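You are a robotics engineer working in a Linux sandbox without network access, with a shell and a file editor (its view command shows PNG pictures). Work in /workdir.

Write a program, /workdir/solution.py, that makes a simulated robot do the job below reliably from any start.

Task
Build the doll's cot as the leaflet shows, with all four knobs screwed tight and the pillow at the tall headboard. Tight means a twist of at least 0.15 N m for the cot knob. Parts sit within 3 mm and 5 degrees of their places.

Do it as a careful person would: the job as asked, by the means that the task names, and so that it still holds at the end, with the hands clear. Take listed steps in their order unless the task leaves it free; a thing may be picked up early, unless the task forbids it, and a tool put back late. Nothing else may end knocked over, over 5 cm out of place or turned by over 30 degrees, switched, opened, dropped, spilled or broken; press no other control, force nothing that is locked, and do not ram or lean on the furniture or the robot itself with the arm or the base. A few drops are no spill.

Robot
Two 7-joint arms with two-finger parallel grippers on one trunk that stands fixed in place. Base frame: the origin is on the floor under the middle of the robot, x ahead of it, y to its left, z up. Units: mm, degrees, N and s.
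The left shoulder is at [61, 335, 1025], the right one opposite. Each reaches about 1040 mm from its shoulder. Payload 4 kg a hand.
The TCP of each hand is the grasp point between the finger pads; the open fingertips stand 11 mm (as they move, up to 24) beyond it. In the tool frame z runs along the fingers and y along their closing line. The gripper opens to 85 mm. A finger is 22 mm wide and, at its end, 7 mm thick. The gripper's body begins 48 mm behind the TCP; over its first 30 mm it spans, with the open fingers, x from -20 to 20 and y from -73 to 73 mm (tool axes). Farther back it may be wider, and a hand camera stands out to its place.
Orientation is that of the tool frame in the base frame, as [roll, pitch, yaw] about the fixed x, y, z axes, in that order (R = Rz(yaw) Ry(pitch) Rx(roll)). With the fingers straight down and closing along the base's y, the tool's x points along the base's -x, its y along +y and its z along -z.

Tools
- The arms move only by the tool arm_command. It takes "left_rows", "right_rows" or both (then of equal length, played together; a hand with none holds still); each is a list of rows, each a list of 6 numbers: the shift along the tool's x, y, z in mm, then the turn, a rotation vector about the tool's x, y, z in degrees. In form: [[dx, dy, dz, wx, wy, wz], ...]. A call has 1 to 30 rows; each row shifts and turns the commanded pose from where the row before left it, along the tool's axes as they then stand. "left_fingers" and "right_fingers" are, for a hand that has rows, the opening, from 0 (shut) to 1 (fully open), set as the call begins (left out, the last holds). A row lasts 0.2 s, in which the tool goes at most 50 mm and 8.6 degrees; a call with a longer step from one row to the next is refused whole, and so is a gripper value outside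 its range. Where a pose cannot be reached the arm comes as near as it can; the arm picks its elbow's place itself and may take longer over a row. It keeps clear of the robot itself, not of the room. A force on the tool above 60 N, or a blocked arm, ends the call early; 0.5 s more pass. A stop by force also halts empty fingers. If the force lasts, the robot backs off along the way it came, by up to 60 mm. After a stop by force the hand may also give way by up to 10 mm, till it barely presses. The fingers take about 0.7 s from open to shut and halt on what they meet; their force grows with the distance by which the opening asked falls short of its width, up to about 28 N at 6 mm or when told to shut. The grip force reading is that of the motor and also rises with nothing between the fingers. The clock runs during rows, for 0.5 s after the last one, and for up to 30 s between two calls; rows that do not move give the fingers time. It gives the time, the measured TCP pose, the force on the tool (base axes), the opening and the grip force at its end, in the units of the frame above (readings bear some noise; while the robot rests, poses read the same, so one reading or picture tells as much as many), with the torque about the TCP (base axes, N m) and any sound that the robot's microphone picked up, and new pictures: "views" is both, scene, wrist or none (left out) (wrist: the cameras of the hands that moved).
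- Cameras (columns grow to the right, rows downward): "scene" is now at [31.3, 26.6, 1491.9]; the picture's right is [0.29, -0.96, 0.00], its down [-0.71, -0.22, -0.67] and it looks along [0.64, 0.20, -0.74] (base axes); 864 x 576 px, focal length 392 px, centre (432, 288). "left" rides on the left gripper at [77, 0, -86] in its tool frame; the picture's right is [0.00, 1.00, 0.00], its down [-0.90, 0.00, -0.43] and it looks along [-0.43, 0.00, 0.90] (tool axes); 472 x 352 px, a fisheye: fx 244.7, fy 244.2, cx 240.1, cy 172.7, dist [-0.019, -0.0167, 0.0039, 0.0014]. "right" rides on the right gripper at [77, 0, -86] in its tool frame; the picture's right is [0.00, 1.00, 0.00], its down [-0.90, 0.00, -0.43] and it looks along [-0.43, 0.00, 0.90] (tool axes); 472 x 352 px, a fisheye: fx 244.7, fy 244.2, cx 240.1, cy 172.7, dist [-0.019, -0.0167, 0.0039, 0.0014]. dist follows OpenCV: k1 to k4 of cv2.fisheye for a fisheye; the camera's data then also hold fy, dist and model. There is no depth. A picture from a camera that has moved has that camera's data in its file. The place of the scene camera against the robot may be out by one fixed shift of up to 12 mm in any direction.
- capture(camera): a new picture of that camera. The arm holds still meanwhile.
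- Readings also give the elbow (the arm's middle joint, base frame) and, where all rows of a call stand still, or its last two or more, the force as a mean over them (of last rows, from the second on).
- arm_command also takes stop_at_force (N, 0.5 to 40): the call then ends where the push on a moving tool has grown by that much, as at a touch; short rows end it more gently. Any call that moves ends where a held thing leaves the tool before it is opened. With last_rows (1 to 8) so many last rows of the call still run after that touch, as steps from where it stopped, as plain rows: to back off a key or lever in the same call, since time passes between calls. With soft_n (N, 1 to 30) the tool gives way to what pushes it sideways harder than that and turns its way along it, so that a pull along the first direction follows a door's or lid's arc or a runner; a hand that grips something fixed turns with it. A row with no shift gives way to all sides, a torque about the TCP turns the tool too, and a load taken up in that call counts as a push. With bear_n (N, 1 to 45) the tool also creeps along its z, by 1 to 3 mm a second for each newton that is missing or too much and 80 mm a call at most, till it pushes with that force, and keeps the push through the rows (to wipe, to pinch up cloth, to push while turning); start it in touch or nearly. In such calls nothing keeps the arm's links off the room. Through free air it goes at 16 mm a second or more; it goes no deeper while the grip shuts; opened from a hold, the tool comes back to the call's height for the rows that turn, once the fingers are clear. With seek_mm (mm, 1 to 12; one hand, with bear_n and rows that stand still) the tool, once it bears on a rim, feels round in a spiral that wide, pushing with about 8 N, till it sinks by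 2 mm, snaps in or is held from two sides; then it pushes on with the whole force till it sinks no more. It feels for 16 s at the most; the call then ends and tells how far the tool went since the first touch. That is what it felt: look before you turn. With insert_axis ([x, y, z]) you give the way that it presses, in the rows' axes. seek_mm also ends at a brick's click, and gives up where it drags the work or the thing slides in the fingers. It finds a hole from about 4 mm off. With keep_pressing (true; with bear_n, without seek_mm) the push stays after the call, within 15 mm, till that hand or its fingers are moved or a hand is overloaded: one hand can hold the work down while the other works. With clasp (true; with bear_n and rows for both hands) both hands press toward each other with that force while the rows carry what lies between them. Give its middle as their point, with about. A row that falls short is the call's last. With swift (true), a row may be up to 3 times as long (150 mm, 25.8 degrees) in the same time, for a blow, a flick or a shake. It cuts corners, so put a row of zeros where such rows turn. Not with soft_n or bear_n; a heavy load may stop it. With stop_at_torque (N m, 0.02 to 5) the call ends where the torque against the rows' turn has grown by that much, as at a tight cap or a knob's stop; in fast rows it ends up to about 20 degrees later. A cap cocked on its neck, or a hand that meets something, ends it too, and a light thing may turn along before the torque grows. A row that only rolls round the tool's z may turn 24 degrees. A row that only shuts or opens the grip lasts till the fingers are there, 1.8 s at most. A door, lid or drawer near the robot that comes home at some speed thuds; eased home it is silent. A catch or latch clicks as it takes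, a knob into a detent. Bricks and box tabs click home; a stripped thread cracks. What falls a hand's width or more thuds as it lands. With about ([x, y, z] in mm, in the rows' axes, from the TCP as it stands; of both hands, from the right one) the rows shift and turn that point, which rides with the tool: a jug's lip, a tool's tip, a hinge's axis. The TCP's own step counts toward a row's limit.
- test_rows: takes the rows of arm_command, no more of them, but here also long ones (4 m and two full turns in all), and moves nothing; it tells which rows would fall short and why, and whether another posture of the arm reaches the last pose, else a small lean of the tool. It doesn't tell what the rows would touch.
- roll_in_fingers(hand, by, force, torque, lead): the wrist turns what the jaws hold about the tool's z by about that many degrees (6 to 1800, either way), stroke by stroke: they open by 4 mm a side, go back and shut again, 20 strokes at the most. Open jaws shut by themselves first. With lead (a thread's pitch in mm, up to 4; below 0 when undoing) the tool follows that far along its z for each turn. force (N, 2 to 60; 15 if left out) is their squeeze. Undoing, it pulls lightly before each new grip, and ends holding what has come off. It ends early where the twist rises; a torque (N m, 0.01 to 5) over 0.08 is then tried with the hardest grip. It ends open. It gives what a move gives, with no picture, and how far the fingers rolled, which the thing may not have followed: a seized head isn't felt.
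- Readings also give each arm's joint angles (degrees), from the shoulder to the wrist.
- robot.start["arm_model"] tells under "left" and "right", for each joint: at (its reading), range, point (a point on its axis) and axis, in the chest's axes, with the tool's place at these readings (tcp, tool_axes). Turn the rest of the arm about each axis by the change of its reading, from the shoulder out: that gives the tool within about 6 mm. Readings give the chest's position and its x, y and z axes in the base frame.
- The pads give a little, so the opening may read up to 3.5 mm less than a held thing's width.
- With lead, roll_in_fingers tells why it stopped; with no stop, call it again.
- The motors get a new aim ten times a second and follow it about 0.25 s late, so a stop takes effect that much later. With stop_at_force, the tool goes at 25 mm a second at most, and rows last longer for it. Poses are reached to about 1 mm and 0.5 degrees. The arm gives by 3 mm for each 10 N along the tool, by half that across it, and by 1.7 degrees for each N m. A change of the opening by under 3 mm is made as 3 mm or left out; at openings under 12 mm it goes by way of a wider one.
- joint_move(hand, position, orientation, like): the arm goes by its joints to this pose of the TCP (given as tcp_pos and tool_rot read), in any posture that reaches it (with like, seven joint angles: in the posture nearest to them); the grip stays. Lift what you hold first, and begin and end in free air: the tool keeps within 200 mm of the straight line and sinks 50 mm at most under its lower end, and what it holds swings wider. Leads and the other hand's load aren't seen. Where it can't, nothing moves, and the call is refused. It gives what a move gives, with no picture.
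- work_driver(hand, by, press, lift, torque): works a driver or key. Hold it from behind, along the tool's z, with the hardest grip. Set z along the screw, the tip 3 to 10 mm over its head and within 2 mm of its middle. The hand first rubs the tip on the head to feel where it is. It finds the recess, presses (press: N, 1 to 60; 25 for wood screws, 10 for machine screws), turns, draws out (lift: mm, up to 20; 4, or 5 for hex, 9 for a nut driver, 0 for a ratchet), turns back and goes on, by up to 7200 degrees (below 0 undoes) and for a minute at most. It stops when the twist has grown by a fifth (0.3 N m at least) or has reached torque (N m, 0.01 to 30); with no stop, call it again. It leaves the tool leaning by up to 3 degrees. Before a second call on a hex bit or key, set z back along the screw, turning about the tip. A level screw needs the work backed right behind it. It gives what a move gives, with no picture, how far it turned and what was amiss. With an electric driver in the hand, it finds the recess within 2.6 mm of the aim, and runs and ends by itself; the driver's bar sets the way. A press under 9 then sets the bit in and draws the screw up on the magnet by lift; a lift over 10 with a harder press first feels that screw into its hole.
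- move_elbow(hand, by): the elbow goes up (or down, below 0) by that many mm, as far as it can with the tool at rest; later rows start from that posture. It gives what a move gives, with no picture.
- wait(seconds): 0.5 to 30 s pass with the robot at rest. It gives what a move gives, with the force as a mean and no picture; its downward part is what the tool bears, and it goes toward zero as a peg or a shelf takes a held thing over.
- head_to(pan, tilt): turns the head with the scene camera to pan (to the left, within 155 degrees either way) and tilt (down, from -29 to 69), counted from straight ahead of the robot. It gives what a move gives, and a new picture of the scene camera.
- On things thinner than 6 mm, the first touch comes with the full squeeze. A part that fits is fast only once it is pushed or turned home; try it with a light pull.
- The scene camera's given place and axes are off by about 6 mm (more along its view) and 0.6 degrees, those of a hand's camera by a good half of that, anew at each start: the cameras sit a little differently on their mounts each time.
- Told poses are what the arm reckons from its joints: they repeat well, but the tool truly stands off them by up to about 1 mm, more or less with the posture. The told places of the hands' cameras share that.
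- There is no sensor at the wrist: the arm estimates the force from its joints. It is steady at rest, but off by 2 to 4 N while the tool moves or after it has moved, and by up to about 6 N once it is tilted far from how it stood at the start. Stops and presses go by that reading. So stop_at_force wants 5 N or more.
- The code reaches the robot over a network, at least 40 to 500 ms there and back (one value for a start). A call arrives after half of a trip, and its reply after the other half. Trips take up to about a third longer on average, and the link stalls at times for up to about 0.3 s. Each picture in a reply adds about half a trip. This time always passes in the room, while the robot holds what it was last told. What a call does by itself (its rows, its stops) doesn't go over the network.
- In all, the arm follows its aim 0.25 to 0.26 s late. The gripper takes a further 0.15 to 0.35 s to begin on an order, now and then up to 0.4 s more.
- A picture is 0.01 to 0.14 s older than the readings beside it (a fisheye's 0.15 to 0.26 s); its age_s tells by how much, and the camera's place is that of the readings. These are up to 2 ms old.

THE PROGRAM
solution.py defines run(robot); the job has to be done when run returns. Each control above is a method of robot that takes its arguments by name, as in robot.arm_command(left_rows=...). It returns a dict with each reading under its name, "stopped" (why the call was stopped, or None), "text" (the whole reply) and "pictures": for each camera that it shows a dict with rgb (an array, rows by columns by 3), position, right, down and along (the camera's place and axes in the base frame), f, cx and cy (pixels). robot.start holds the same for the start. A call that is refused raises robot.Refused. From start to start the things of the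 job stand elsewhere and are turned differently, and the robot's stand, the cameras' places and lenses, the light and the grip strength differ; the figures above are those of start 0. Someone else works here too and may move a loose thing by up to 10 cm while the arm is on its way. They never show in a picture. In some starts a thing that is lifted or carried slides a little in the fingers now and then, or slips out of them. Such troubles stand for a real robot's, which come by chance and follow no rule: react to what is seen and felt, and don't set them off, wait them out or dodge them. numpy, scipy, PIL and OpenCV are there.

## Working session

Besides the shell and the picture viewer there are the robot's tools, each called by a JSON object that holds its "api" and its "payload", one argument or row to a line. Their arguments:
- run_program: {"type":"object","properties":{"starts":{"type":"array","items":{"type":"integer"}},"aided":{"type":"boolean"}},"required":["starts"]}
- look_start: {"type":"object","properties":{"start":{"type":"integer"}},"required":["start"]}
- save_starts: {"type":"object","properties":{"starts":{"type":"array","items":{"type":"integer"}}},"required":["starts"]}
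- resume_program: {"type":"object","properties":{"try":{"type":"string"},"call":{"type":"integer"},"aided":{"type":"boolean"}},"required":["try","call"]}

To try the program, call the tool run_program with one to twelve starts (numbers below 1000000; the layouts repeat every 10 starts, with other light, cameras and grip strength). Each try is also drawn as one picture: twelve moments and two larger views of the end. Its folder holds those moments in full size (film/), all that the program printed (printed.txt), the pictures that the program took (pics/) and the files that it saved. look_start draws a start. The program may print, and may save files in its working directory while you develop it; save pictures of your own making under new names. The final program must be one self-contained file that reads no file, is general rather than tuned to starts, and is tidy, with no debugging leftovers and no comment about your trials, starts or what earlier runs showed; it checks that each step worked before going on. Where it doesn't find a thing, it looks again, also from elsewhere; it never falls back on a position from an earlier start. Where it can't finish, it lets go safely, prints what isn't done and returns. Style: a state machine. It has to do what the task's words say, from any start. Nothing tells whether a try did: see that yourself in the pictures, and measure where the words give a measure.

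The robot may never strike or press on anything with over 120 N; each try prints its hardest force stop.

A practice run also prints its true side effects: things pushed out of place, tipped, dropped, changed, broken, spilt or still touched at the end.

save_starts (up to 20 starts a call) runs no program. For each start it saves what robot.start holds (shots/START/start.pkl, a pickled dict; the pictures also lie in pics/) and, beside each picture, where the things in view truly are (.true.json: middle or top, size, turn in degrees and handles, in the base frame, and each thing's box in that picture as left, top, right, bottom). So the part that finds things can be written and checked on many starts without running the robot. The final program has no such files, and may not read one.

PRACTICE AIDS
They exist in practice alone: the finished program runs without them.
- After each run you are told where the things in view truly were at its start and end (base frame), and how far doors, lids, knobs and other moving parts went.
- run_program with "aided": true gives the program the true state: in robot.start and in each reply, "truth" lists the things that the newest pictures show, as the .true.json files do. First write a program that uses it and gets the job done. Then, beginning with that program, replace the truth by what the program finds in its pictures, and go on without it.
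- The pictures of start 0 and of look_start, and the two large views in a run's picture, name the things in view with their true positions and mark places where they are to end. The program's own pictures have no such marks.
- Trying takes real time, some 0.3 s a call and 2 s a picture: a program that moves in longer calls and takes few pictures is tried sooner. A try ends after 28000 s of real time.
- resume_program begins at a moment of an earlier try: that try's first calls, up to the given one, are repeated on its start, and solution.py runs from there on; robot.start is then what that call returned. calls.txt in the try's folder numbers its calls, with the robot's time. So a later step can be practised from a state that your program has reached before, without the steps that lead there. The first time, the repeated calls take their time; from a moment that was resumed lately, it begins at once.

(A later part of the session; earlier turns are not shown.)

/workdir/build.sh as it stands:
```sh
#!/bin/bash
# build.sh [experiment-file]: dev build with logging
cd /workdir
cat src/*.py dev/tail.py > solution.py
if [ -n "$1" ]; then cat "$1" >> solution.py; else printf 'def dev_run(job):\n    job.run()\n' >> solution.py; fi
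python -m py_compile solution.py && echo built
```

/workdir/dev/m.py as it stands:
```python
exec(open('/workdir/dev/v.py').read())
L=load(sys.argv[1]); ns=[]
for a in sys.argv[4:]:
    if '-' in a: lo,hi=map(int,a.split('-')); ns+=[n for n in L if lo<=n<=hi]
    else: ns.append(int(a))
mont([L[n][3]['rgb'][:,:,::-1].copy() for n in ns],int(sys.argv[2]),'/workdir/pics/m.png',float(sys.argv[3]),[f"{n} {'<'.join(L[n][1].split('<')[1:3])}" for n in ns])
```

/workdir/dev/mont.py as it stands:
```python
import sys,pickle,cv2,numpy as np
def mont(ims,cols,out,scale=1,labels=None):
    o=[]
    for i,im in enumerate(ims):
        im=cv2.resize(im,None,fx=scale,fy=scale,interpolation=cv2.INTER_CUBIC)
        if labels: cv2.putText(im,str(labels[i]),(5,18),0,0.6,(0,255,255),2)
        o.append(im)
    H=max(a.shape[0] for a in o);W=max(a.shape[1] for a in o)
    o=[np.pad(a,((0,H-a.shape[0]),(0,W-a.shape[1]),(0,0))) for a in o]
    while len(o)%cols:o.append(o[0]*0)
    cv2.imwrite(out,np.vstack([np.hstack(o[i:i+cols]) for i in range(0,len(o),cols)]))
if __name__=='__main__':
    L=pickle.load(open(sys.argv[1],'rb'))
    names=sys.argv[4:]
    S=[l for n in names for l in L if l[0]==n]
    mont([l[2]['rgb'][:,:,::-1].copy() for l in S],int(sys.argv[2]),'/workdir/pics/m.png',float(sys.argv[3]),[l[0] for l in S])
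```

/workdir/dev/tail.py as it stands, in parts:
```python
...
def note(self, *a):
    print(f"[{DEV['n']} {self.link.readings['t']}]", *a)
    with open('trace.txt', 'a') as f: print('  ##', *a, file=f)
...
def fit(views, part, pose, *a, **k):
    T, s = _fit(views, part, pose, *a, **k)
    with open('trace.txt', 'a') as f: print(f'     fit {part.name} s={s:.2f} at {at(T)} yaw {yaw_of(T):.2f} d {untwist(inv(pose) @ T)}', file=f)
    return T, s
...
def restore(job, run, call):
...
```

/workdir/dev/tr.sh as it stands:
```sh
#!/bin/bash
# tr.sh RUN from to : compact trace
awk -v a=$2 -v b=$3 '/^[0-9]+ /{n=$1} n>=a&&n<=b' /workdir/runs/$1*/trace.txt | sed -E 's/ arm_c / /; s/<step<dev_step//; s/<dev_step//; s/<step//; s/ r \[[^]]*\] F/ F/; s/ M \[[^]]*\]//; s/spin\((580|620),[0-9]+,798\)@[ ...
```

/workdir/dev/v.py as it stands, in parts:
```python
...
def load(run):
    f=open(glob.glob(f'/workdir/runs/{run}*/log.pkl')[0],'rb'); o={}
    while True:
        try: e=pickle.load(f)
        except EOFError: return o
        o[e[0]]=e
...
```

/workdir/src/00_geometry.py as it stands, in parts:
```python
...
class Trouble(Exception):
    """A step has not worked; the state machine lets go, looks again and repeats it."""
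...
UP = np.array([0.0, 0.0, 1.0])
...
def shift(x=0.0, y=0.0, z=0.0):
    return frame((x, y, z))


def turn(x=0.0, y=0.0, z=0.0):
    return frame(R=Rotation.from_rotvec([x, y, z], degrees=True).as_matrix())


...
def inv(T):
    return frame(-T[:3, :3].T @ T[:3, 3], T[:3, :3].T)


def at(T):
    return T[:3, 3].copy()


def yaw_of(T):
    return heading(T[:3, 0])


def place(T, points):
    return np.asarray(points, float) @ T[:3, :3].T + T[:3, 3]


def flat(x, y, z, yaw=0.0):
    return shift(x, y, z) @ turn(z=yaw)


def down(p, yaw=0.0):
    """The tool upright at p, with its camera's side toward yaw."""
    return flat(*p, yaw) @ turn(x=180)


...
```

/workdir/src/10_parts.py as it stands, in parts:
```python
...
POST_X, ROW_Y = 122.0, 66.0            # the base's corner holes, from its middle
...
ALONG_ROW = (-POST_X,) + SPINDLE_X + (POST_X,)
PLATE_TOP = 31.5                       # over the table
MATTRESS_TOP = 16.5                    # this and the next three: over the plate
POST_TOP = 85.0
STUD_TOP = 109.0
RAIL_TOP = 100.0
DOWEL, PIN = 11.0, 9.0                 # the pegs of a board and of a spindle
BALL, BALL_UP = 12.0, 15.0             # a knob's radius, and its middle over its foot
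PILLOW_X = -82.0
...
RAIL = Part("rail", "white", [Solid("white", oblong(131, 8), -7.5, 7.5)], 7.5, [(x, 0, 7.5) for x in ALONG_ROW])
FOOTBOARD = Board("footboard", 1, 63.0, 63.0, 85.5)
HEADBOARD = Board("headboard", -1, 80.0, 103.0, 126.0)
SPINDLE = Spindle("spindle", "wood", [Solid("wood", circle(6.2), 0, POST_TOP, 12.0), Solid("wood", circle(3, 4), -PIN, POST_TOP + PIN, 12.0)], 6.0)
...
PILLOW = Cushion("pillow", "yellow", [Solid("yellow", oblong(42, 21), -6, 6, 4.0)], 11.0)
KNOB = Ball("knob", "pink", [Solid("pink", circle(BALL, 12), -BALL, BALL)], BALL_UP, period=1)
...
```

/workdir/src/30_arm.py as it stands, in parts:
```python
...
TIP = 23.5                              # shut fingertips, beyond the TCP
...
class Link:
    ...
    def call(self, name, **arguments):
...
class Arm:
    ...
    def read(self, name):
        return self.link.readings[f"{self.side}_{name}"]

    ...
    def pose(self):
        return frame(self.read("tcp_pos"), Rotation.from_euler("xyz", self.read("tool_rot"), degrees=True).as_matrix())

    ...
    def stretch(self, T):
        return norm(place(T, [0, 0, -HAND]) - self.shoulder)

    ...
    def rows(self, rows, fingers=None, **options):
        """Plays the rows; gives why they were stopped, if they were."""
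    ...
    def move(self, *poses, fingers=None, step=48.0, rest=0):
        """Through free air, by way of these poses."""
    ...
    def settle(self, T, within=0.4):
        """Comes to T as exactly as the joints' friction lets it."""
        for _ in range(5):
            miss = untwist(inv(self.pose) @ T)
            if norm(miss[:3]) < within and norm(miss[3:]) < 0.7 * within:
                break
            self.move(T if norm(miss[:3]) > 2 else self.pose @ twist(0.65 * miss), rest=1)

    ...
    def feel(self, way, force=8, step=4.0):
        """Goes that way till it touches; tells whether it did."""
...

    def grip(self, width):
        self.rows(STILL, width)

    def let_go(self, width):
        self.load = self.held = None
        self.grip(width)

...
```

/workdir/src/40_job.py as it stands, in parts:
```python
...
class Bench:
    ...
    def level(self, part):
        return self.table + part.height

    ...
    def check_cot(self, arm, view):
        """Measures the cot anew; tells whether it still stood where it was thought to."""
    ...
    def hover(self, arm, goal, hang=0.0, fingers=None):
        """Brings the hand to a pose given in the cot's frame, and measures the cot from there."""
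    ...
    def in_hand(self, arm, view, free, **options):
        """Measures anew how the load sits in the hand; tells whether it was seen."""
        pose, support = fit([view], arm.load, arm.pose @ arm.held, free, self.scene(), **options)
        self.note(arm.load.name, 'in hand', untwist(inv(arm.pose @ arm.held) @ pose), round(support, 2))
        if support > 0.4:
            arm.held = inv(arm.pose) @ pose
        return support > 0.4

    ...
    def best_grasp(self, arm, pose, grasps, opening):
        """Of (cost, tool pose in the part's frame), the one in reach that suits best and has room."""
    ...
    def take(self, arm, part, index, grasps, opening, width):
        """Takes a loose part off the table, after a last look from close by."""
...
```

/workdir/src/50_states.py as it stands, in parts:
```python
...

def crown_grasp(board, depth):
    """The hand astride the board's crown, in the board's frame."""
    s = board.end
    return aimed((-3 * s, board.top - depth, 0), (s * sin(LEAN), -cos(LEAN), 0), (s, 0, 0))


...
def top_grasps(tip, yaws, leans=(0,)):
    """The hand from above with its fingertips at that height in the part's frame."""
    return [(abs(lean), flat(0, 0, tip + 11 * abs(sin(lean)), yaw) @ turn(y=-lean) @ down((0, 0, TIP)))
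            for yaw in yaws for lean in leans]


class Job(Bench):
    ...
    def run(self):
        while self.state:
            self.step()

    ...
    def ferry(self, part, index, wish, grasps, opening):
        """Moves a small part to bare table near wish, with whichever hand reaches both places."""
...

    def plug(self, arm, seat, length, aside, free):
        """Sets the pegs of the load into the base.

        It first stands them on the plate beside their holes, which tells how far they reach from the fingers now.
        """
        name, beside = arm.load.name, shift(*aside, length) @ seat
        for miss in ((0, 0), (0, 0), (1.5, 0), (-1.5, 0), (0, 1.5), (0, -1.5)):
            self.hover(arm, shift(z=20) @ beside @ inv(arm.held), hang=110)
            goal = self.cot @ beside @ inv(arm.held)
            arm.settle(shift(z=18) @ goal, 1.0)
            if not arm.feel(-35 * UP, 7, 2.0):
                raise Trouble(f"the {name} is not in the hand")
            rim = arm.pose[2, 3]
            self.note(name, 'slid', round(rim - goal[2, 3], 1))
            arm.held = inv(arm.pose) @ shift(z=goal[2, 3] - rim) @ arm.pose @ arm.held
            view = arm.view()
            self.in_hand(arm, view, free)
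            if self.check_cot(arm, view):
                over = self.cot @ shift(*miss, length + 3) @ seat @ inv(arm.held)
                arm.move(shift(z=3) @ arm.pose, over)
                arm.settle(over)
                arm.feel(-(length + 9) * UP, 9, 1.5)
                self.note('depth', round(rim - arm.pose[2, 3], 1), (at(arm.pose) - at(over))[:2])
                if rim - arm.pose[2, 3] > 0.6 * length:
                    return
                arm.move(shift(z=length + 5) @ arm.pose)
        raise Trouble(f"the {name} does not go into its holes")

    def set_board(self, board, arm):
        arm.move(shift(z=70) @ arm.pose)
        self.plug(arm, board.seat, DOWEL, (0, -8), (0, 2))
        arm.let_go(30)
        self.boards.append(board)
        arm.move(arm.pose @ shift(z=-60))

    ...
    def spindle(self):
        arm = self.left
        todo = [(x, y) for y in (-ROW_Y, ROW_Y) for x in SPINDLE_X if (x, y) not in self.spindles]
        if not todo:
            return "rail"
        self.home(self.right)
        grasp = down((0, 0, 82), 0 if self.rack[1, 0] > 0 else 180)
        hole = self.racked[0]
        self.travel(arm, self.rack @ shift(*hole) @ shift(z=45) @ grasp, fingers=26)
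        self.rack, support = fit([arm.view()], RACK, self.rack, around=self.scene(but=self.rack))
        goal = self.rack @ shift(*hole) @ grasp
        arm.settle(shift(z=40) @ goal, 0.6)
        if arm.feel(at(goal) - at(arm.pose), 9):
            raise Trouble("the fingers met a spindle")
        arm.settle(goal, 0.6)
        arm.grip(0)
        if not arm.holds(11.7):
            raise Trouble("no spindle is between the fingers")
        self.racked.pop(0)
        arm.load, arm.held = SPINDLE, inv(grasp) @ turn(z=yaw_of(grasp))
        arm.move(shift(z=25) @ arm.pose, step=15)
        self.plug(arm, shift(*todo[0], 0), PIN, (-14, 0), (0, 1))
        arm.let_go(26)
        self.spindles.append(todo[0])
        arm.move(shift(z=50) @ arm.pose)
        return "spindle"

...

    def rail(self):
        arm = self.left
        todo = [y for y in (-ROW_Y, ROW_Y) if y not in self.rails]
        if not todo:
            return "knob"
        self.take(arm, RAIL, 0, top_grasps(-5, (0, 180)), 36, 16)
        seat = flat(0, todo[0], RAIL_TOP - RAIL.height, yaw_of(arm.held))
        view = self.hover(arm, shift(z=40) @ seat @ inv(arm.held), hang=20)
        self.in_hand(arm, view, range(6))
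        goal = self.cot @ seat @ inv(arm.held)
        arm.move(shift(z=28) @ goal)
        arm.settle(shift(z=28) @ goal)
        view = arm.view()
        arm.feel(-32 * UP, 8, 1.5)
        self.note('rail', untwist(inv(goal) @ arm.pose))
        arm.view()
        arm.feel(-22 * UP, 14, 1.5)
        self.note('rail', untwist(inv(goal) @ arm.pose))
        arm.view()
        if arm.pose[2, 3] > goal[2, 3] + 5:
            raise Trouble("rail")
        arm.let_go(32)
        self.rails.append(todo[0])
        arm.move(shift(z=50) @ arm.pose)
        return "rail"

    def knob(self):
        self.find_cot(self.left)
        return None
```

```bash
cd /workdir
python - <<'E'
p='/workdir/src/10_parts.py'; s=open(p).read()
s=s.replace("PLATE_TOP = 31.5 ","PLATE_TOP = 32.0 ").replace("MATTRESS_TOP = 16.5","MATTRESS_TOP = 16.0").replace("STUD_TOP = 109.0","STUD_TOP = 108.0").replace("DOWEL, PIN = 11.0","DOWEL, PIN = 12.0").replace("BALL, BALL_UP = 12.0, 15.0             # a knob's radius, and its middle over its foot","BALL, BALL_UP = 12.0, 16.0             # a knob's radius, and its middle over its foot\nTHREAD, PITCH = 5.7, 1.0               # how far a knob screws down, in all and with each turn")
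s=s.replace('63.0, 63.0, 85.5','63.0, 63.0, 85.0').replace('80.0, 103.0, 126.0','80.0, 103.0, 125.0')
open(p,'w').write(s)

p='/workdir/src/50_states.py'; s=open(p).read()
a=s.index('    def plug('); b=s.index('    def set_board(')
s=s[:a]+'''    def plug(self, arm, seat, rest, clear, slack, free):
        """Sets the load into its seat on the cot.

        It first stands the load at rest beside the seat, which tells how far it reaches from the fingers now.
        Then it comes down from clear over the seat, and has to get within slack of it.
        """
        name = arm.load.name
        for miss in SEARCH:
            self.hover(arm, shift(z=20) @ rest @ inv(arm.held), hang=110)
            goal = self.cot @ rest @ inv(arm.held)
            arm.settle(shift(z=18) @ goal, 1.0)
            if not arm.feel(-35 * UP, 7, 2.0):
                raise Trouble(f"the {name} is not in the hand")
            self.note(name, 'slid', round(arm.pose[2, 3] - goal[2, 3], 1))
            arm.held = inv(arm.pose) @ shift(z=goal[2, 3] - arm.pose[2, 3]) @ arm.pose @ arm.held
            view = arm.view()
            self.in_hand(arm, view, free)
            if self.check_cot(arm, view):
                goal = self.cot @ shift(*miss) @ seat @ inv(arm.held)
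                arm.move(shift(z=goal[2, 3] + clear - arm.pose[2, 3]) @ arm.pose, shift(z=clear) @ goal)
                arm.settle(shift(z=clear) @ goal)
                arm.feel(-(clear + 8) * UP, 8, 1.5)
                self.note('high', (at(arm.pose) - at(goal)).round(1))
                if arm.pose[2, 3] - goal[2, 3] < slack:
                    return
                arm.move(shift(z=clear) @ arm.pose)
        raise Trouble(f"the {name} does not go into its place")

'''+s[b:]
s=s.replace("self.plug(arm, board.seat, DOWEL, (0, -8), (0, 2))","self.plug(arm, board.seat, shift(0, -8, DOWEL) @ board.seat, DOWEL + 3, 5, (0, 2))")
s=s.replace("self.plug(arm, shift(*todo[0], 0), PIN, (-14, 0), (0, 1))","self.plug(arm, shift(*todo[0]), shift(*todo[0]) @ shift(-14, 0, PIN), PIN + 3, 3, (0, 1))")
s=s.replace("\n\ndef crown_grasp","SEARCH = ((0, 0), (0, 0), (1.5, 0), (-1.5, 0), (0, 1.5), (0, -1.5))   # where a part that will not go in is tried\nSTROKE = 60.0   # the fingers turn a knob by this much at a time, which keeps them off the headboard\n\n\ndef crown_grasp",1)
a=s.index('    def rail(self):')
s=s[:a]+'''    def rail(self):
        arm = self.left
        todo = [y for y in (-ROW_Y, ROW_Y) if y not in self.rails]
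        if not todo:
            return "knob"
        self.take(arm, RAIL, 0, top_grasps(-5, (0, 180)), 36, 16)
        seat = flat(0, todo[0], RAIL_TOP - RAIL.height, yaw_of(arm.held))
        for miss in SEARCH:
            view = self.hover(arm, shift(z=42) @ seat @ inv(arm.held), hang=20)
            if not self.in_hand(arm, view, (0, 1, 2, 4, 5)):
                raise Trouble("the rail is not seen in the hand")
            over = self.cot @ shift(*miss, 27) @ seat @ inv(arm.held)
            arm.move(over)
            arm.settle(over)
            for force in (8, 12, 14):
                arm.feel(-(arm.pose[2, 3] - over[2, 3] + 42) * UP, force, 1.5)
                self.in_hand(arm, arm.view(), (0, 1, 2, 4, 5))
                high = place(inv(self.cot @ seat) @ arm.pose @ arm.held, [[-POST_X, 0, 0], [POST_X, 0, 0]])[:, 2]
                self.note('rail ends', high)
                if not 2 < high.max() < 20:
                    break
            if high.max() <= 2:
                break
            arm.move(shift(z=30) @ arm.pose, step=10)
        else:
            raise Trouble("the rail does not go onto its studs")
        arm.let_go(32)
        self.rails.append(todo[0])
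        arm.move(shift(z=50) @ arm.pose)
        return "rail"

    # ------------------------------------------------------------ step 5: the knobs

    def knob(self):
        arm = self.left
        todo = [(x, y) for x in (POST_X, -POST_X) for y in (ROW_Y, -ROW_Y) if (x, y) not in self.knobs]
        if not todo:
            return "pillow"
        index = int(np.argmin([arm.stretch(down(at(T))) for T in self.loose[KNOB]]))
        grasps = top_grasps(-11, range(0, 360, 15))
        if self.best_grasp(arm, self.loose[KNOB][index], grasps, 40) is None:
            self.ferry(KNOB, index, flat(560, 10, 0), top_grasps(-11, range(0, 360, 15), (0, 10, 20)), 40)
            return "knob"
        self.take(arm, KNOB, index, grasps, 40, 24)
        arm.held = shift(*at(arm.held)) @ turn(x=180)
        x, y = self.stud = todo[0]
        seat = flat(x, y, RAIL_TOP + BALL_UP + THREAD, -90)
        self.plug(arm, seat, shift(-28 * np.sign(x), 0, -THREAD) @ seat, 6, 1.2, (0,))
        return "screw"

    def ball(self, arm, tool):
        """The middle of the knob that is between the open fingers."""
        T, support = fit([arm.view()], KNOB, shift(*place(tool, [0, 0, 15])), (0, 1, 2), reaches=(6, 4, 3, 2, 2))
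        if support < 0.5:
            raise Trouble("the knob is not on its stud")
        return at(T)

    def screw(self):
        """Spins the knob down in short strokes, then turns it till it resists and the fingers slip."""
        arm, seated = self.left, self.cot[2, 3] + RAIL_TOP + BALL_UP
        tool = down(at(arm.pose), yaw_of(arm.pose) + STROKE / 2)
        arm.roll(STROKE / 2, push=1.0)
        arm.let_go(35)
        arm.roll(-STROKE)
        for _ in range(14):
            ball = self.ball(arm, tool)
            self.note('ball', (ball - at(tool)).round(1), round(ball[2] - seated, 1), arm.read('joint angles')[2])
            tool[:3, 3] = *ball[:2], seated - 6 + TIP
            self.link.call("move_elbow", hand=arm.side, by=200)
            arm.settle(tool, 0.6)
            if ball[2] - seated < 1.2:
                break
            for _ in range(int(np.clip((ball[2] - seated - 0.7) / PITCH * 360 / STROKE, 2, 8))):
                arm.grip(0)
                arm.roll(STROKE)
                arm.grip(35)
                arm.roll(-STROKE)
        else:
            raise Trouble("the knob does not go down")
        firm = 0
        for n in range(24):
            reply = self.link.call("roll_in_fingers", hand=arm.side, by=STROKE, force=15, torque=0.17, lead=PITCH)
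            self.note('roll', reply["stopped"], reply["fingers rolled"])
            arm.move(tool)
            firm = firm + 1 if reply["stopped"] else 0
            if firm == 2:
                break
            if firm:
                arm.grip(0)
                arm.roll(STROKE, step=5)
                self.note('hard', arm.read('torque')[2], arm.read('grasp_force'))
                arm.grip(35)
                arm.move(tool)
        else:
            raise Trouble("the knob does not get tight")
        self.note('ball', round(self.ball(arm, tool)[2] - seated, 1))
        self.knobs.append(self.stud)
        arm.move(shift(z=50) @ arm.pose)
        return "knob"

    # ------------------------------------------------------------ step 6: the pillow

    def pillow(self):
        arm = self.left
        grasps = top_grasps(-7, (0, 180))
        if self.best_grasp(arm, self.loose[PILLOW][0], grasps, 62) is None:
            self.ferry(PILLOW, 0, flat(570, 0, 0), top_grasps(-7, (0, 180), (0, 15)), 62)
            return "pillow"
        self.take(arm, PILLOW, 0, grasps, 62, 44)
        self.note(arm.opening, arm.read('grasp_force'))
        seat = flat(-30, 0, MATTRESS_TOP + PILLOW.height, yaw_of(arm.held) - 90)
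        view = self.hover(arm, shift(z=95) @ seat @ inv(arm.held))
        self.in_hand(arm, view, (0, 2))
        goal = self.cot @ seat @ inv(arm.held)
        arm.move(shift(z=60) @ goal)
        arm.settle(shift(z=60) @ goal, 0.7)
        arm.feel(-61 * UP, 7, 4.0)
        self.note('pillow', at(arm.pose) - at(goal))
        arm.let_go(54)
        arm.move(shift(z=110) @ arm.pose)
        self.loose[PILLOW].append(self.cot @ seat)
        return "nudge"

    def nudge(self):
        self.left.view()
        return None
'''
open(p,'w').write(s)

p='/workdir/src/30_arm.py'; s=open(p).read()
s=s.replace('''    def grip(self''','''    def roll(self, by, push=0.0, step=20.0):
        n = int(np.ceil(abs(by) / step))
        stopped = self.rows([[0, 0, push / n, 0, 0, by / n]] * n)
        if stopped:
            raise Trouble(f"the {self.side} hand was stopped: {stopped}")

    def grip(self''')
open(p,'w').write(s)
E
cat > dev/e3.py <<'E'
def dev_run(job):
    restore(job,'013_start2',408); job.table-=0.5
    for T in job.loose[KNOB]: T[2,3]=job.level(KNOB)
    job.state='knob'; job.run()
E
./build.sh dev/e3.py
```

```text
built
```

{"api": "resume_program", "payload": {
  "try": "013_start2",
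  "call": 408,
  "aided": true
}}

```text
start 2: the program ran to its end; ended at 1100 s after 228 calls; force stops 0; side effects: cot knob is still touched; picture: runs/019_start2/film.png
truly, at the start (base frame, mm): cot base middle [734.0, 256.0, 764.0], turned -94.0 degrees; cot headboard middle [771.0, 552.0, 748.0], turned -174.0 degrees; cot footboard middle [893.0, -17.0, 748.0], turned -147.0 degrees; cot spindle middle [580.0, 565.0, 798.0], turned -90.0 degrees; cot spindle middle [580.0, 525.0, 798.0], turned -90.0 degrees; cot spindle middle [580.0, 485.0, 798.0], turned -90.0 degrees; cot spindle middle [580.0, 445.0, 798.0], turned -90.0 degrees; cot spindle middle [620.0, 565.0, 798.0], turned -90.0 degrees; cot spindle middle [620.0, 525.0, 798.0], turned -90.0 degrees; cot spindle middle [620.0, 485.0, 798.0], turned -90.0 degrees; cot spindle middle [620.0, 445.0, 798.0], turned -90.0 degrees; cot rail middle [564.0, 210.0, 747.0], turned -98.0 degrees; cot rail middle [620.0, 250.0, 747.0], turned -90.0 degrees; cot pillow middle [650.0, -159.0, 751.0], turned 13.0 degrees; cot knob middle [635.0, -49.0, 754.0], turned -161.0 degrees; cot knob middle [580.0, 0.0, 754.0], turned -7.0 degrees
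truly, at the end (base frame, mm): cot base middle [584.0, 252.0, 764.0], turned -108.0 degrees; cot headboard middle [547.0, 136.0, 828.0], turned -107.0 degrees; cot footboard middle [620.0, 369.0, 820.0], turned 72.0 degrees; cot spindle middle [543.0, 341.0, 814.0], turned -108.0 degrees; cot spindle middle [513.0, 249.0, 814.0], turned -108.0 degrees; cot spindle middle [669.0, 301.0, 814.0], turned -108.0 degrees; cot spindle middle [640.0, 209.0, 814.0], turned -108.0 degrees; cot spindle middle [528.0, 295.0, 814.0], turned -108.0 degrees; cot spindle middle [499.0, 203.0, 814.0], turned -107.0 degrees; cot spindle middle [654.0, 255.0, 814.0], turned -107.0 degrees; cot spindle middle [625.0, 164.0, 814.0], turned -107.0 degrees; cot rail middle [521.0, 272.0, 864.0], turned -107.0 degrees; cot rail middle [646.0, 233.0, 864.0], turned 73.0 degrees; cot pillow middle [650.0, -159.0, 751.0], turned 13.0 degrees; cot knob middle [635.0, -49.0, 754.0], turned -161.0 degrees; cot knob middle [557.0, 389.0, 886.0], turned -81.0 degrees
restored state of call 408
[408 739.9] == knob
[421 763.4] knob slid 0.4
[422 764.3] knob in hand [0. 0. 0. 0. 0. 0.] 0.0
[429 774.1] high [0.4 0.2 0.1]
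[429 774.1] == screw
[433 779.0] ball [ -0.2   0.2 -15. ] 4.0 21.7
[467 826.8] ball [  0.5  -0.1 -15.3] 2.2 21.6
[506 883.7] ball [  0.1   0.9 -15.4] 2.1 21.4
[543 935.3] ball [  0.4   0.8 -15.6] 1.9 21.6
[574 978.4] ball [  0.7   0.1 -15.5] 2.0 21.5
[609 1027.6] ball [  3.    1.6 -17.6] -0.1 21.4
[612 1041.5] roll the twist at the wrist rose to the torque asked for 0.0
[615 1047.0] hard 0.12 38.6
[618 1062.4] roll the twist at the wrist rose to the torque asked for 2.0
[620 1064.3] ball 0.7
[621 1065.5] == knob
Traceback (most recent call last):
  File "solution.py", line 1361, in run
    dev_run(job)
    ~~~~~~~^^^^^
  File "solution.py", line 1368, in dev_run
    job.state='knob'; job.run()
                      ~~~~~~~^^
  File "solution.py", line 907, in run
    self.step()
    ~~~~~~~~~^^
  File "solution.py", line 1338, in dev_step
    return _step(self)
  File "solution.py", line 903, in step
    self.state = getattr(self, self.state)()
                 ~~~~~~~~~~~~~~~~~~~~~~~~~^^
  File "solution.py", line 1214, in knob
    self.plug(arm, seat, shift(-28 * np.sign(x), 0, -THREAD) @ seat, 6, 1.2, (0,))
    ~~~~~~~~~^^^^^^^^^^^^^^^^^^^^^^^^^^^^^^^^^^^^^^^^^^^^^^^^^^^^^^^^^^^^^^^^^^^^^
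  File "solution.py", line 1071, in plug
    self.hover(arm, shift(z=20) @ rest @ inv(arm.held), hang=110)
    ~~~~~~~~~~^^^^^^^^^^^^^^^^^^^^^^^^^^^^^^^^^^^^^^^^^^^^^^^^^^^
  File "solution.py", line 783, in hover
    if self.check_cot(arm, view):
       ~~~~~~~~~~~~~~^^^^^^^^^^^
  File "solution.py", line 773, in check_cot
    self.find_cot(arm)
    ~~~~~~~~~~~~~^^^^^
  File "solution.py", line 767, in find_cot
    raise Trouble("the cot is not found")
<run_path>.Trouble: the cot is not found
```

```bash
cd /workdir && ./dev/tr.sh 019 420 622 2000 | grep -E "truth|fit knob|view" | sed -E 's/spin\([^ ]* //g; s/head.*pill[^ ]* //; s/knob\([0-9]+,[-0-9]+,754\)[^ ]*//g; s/ F .*//' | cut -c1-150; python dev/m.py 019 4 1.0 409-700
```

```text
422 764.3 l view<plug<knob {'views': 'wrist'} p [551.8, 357.5, 901.1]
     truth base(620,265,764)@-89.0/0  knob(552,358,886)@24.0/0
     fit knob s=0.00 at [551.97 357.46 887.97] yaw 0.80 d [0. 0. 0. 0. 0. 0.]
433 779.0 l view<ball<screw {'views': 'wrist'} p [551.1, 385.4, 905.9]
     truth base(620,265,764)@-89.0/0  knob(552,386,891)@-6.0/0
     fit knob s=0.83 at [551.3  385.61 891.95] yaw 0.00 d [-0.2   0.21  0.05  0.    0.    0.  ]
467 826.8 l view<ball<screw {'views': 'wrist'} p [551.3, 385.6, 905.8]
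     truth base(620,265,764)@-89.0/0  knob(552,386,890)@-128.0/0
     fit knob s=0.90 at [551.83 385.5  890.16] yaw 0.00 d [ 0.53 -0.11 -0.31  0.    0.    0.  ]
506 883.7 l view<ball<screw {'views': 'wrist'} p [552.3, 385.5, 905.3]
     truth base(620,265,764)@-89.0/0  knob(552,386,889)@111.0/0
     fit knob s=0.89 at [551.96 386.36 890.04] yaw 0.00 d [ 0.14  0.86 -0.43  0.    0.    0.  ]
543 935.3 l view<ball<screw {'views': 'wrist'} p [552.2, 386.2, 905.4]
     truth base(620,265,764)@-89.0/0  knob(552,387,888)@-11.0/0
     fit knob s=0.89 at [552.41 387.12 889.87] yaw 0.00 d [ 0.44  0.76 -0.6   0.    0.    0.  ]
574 978.4 l view<ball<screw {'views': 'wrist'} p [552.5, 387.0, 905.2]
     truth base(620,265,764)@-89.0/0  knob(552,387,886)@-72.0/0
     fit knob s=0.94 at [553.13 387.25 889.94] yaw 0.00 d [ 0.73  0.13 -0.53  0.    0.    0.  ]
609 1027.6 l view<ball<screw {'views': 'wrist'} p [553.9, 387.5, 905.3]
     truth base(596,256,764)@-101.0/0  knob(555,388,886)@-75.0/0
     fit knob s=0.95 at [556.11 388.88 887.82] yaw 0.00 d [ 2.98  1.64 -2.65  0.    0.    0.  ]
620 1064.3 l view<ball<screw {'views': 'wrist'} p [556.1, 388.8, 906.0]
     truth base(584,252,764)@-108.0/0  knob(557,389,886)@-81.0/0
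     fit knob s=0.95 at [558.36 389.8  888.63] yaw 0.00 d [ 2.25  0.92 -1.84  0.    0.    0.  ]
```

View /workdir/pics/m.png

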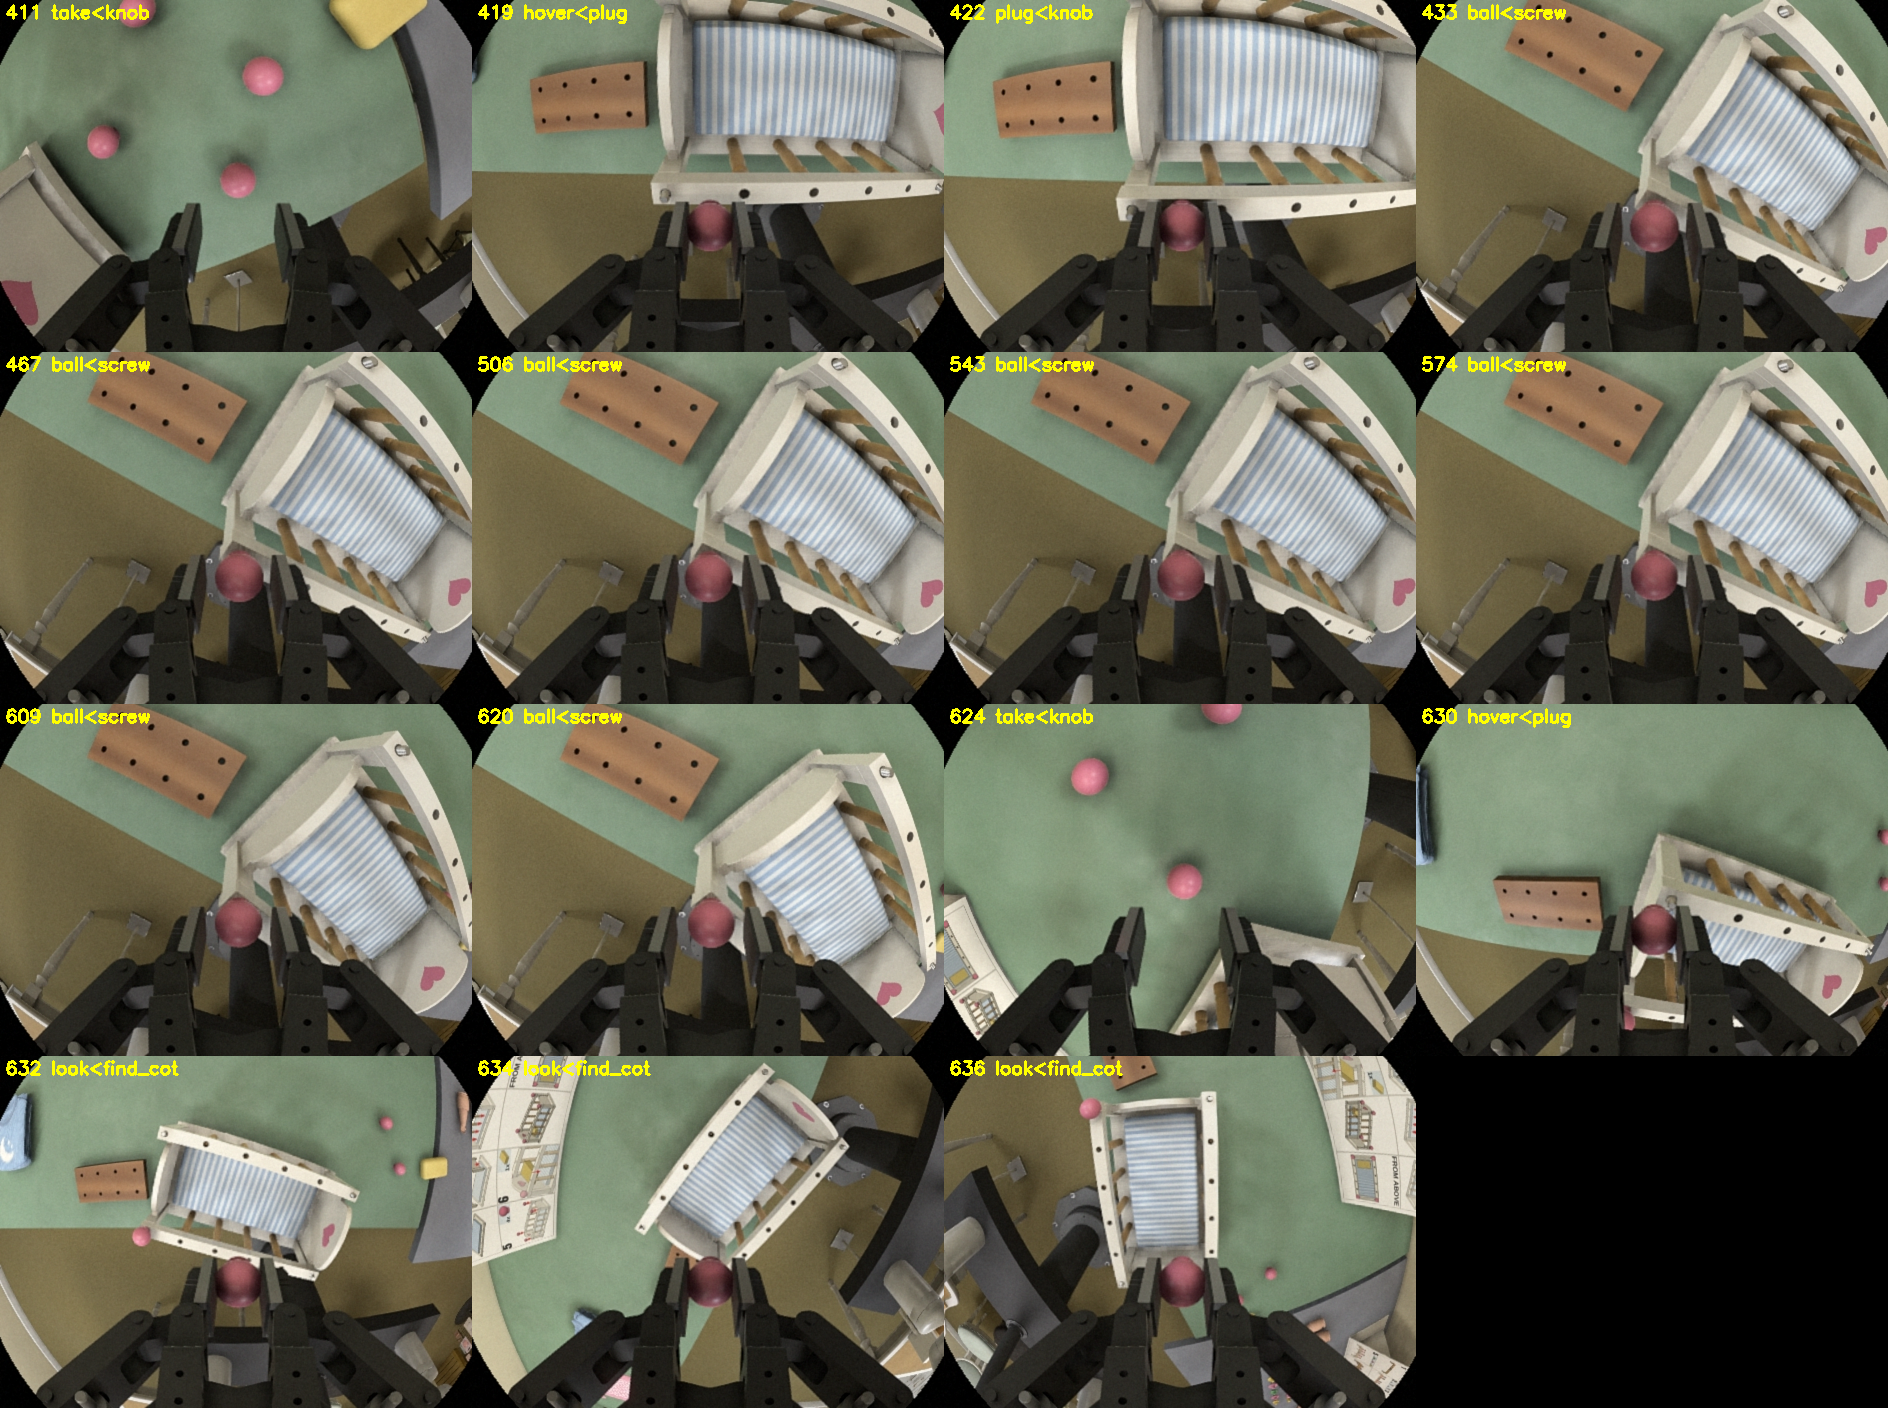

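```bash
cd /workdir && cat > dev/t16.py <<'E'
exec(open('/workdir/dev/v.py').read())
L=load('019'); L2=load('014'); ims=[]
for l,n,c in ((L,411,(238,181)),(L,411,(263,76)),(L,411,(103,143)),(L,422,(238,226)),(L,433,(238,226)),(L,574,(238,226)),(L2,422,(238,222)),(L,632,(142,181)),(L,636,(146,53)),(L2,436,(238,222))):
    im=l[n][3]['rgb'][:,:,::-1]; x,y=c
    ims.append(cv2.resize(np.ascontiguousarray(im[max(y-36,0):y+36,x-36:x+36]),(360,360),interpolation=cv2.INTER_CUBIC))
mont(ims,5,'/workdir/pics/m.png',1.0,['']*10)
E
python dev/t16.py
```

```text
(no output)
```

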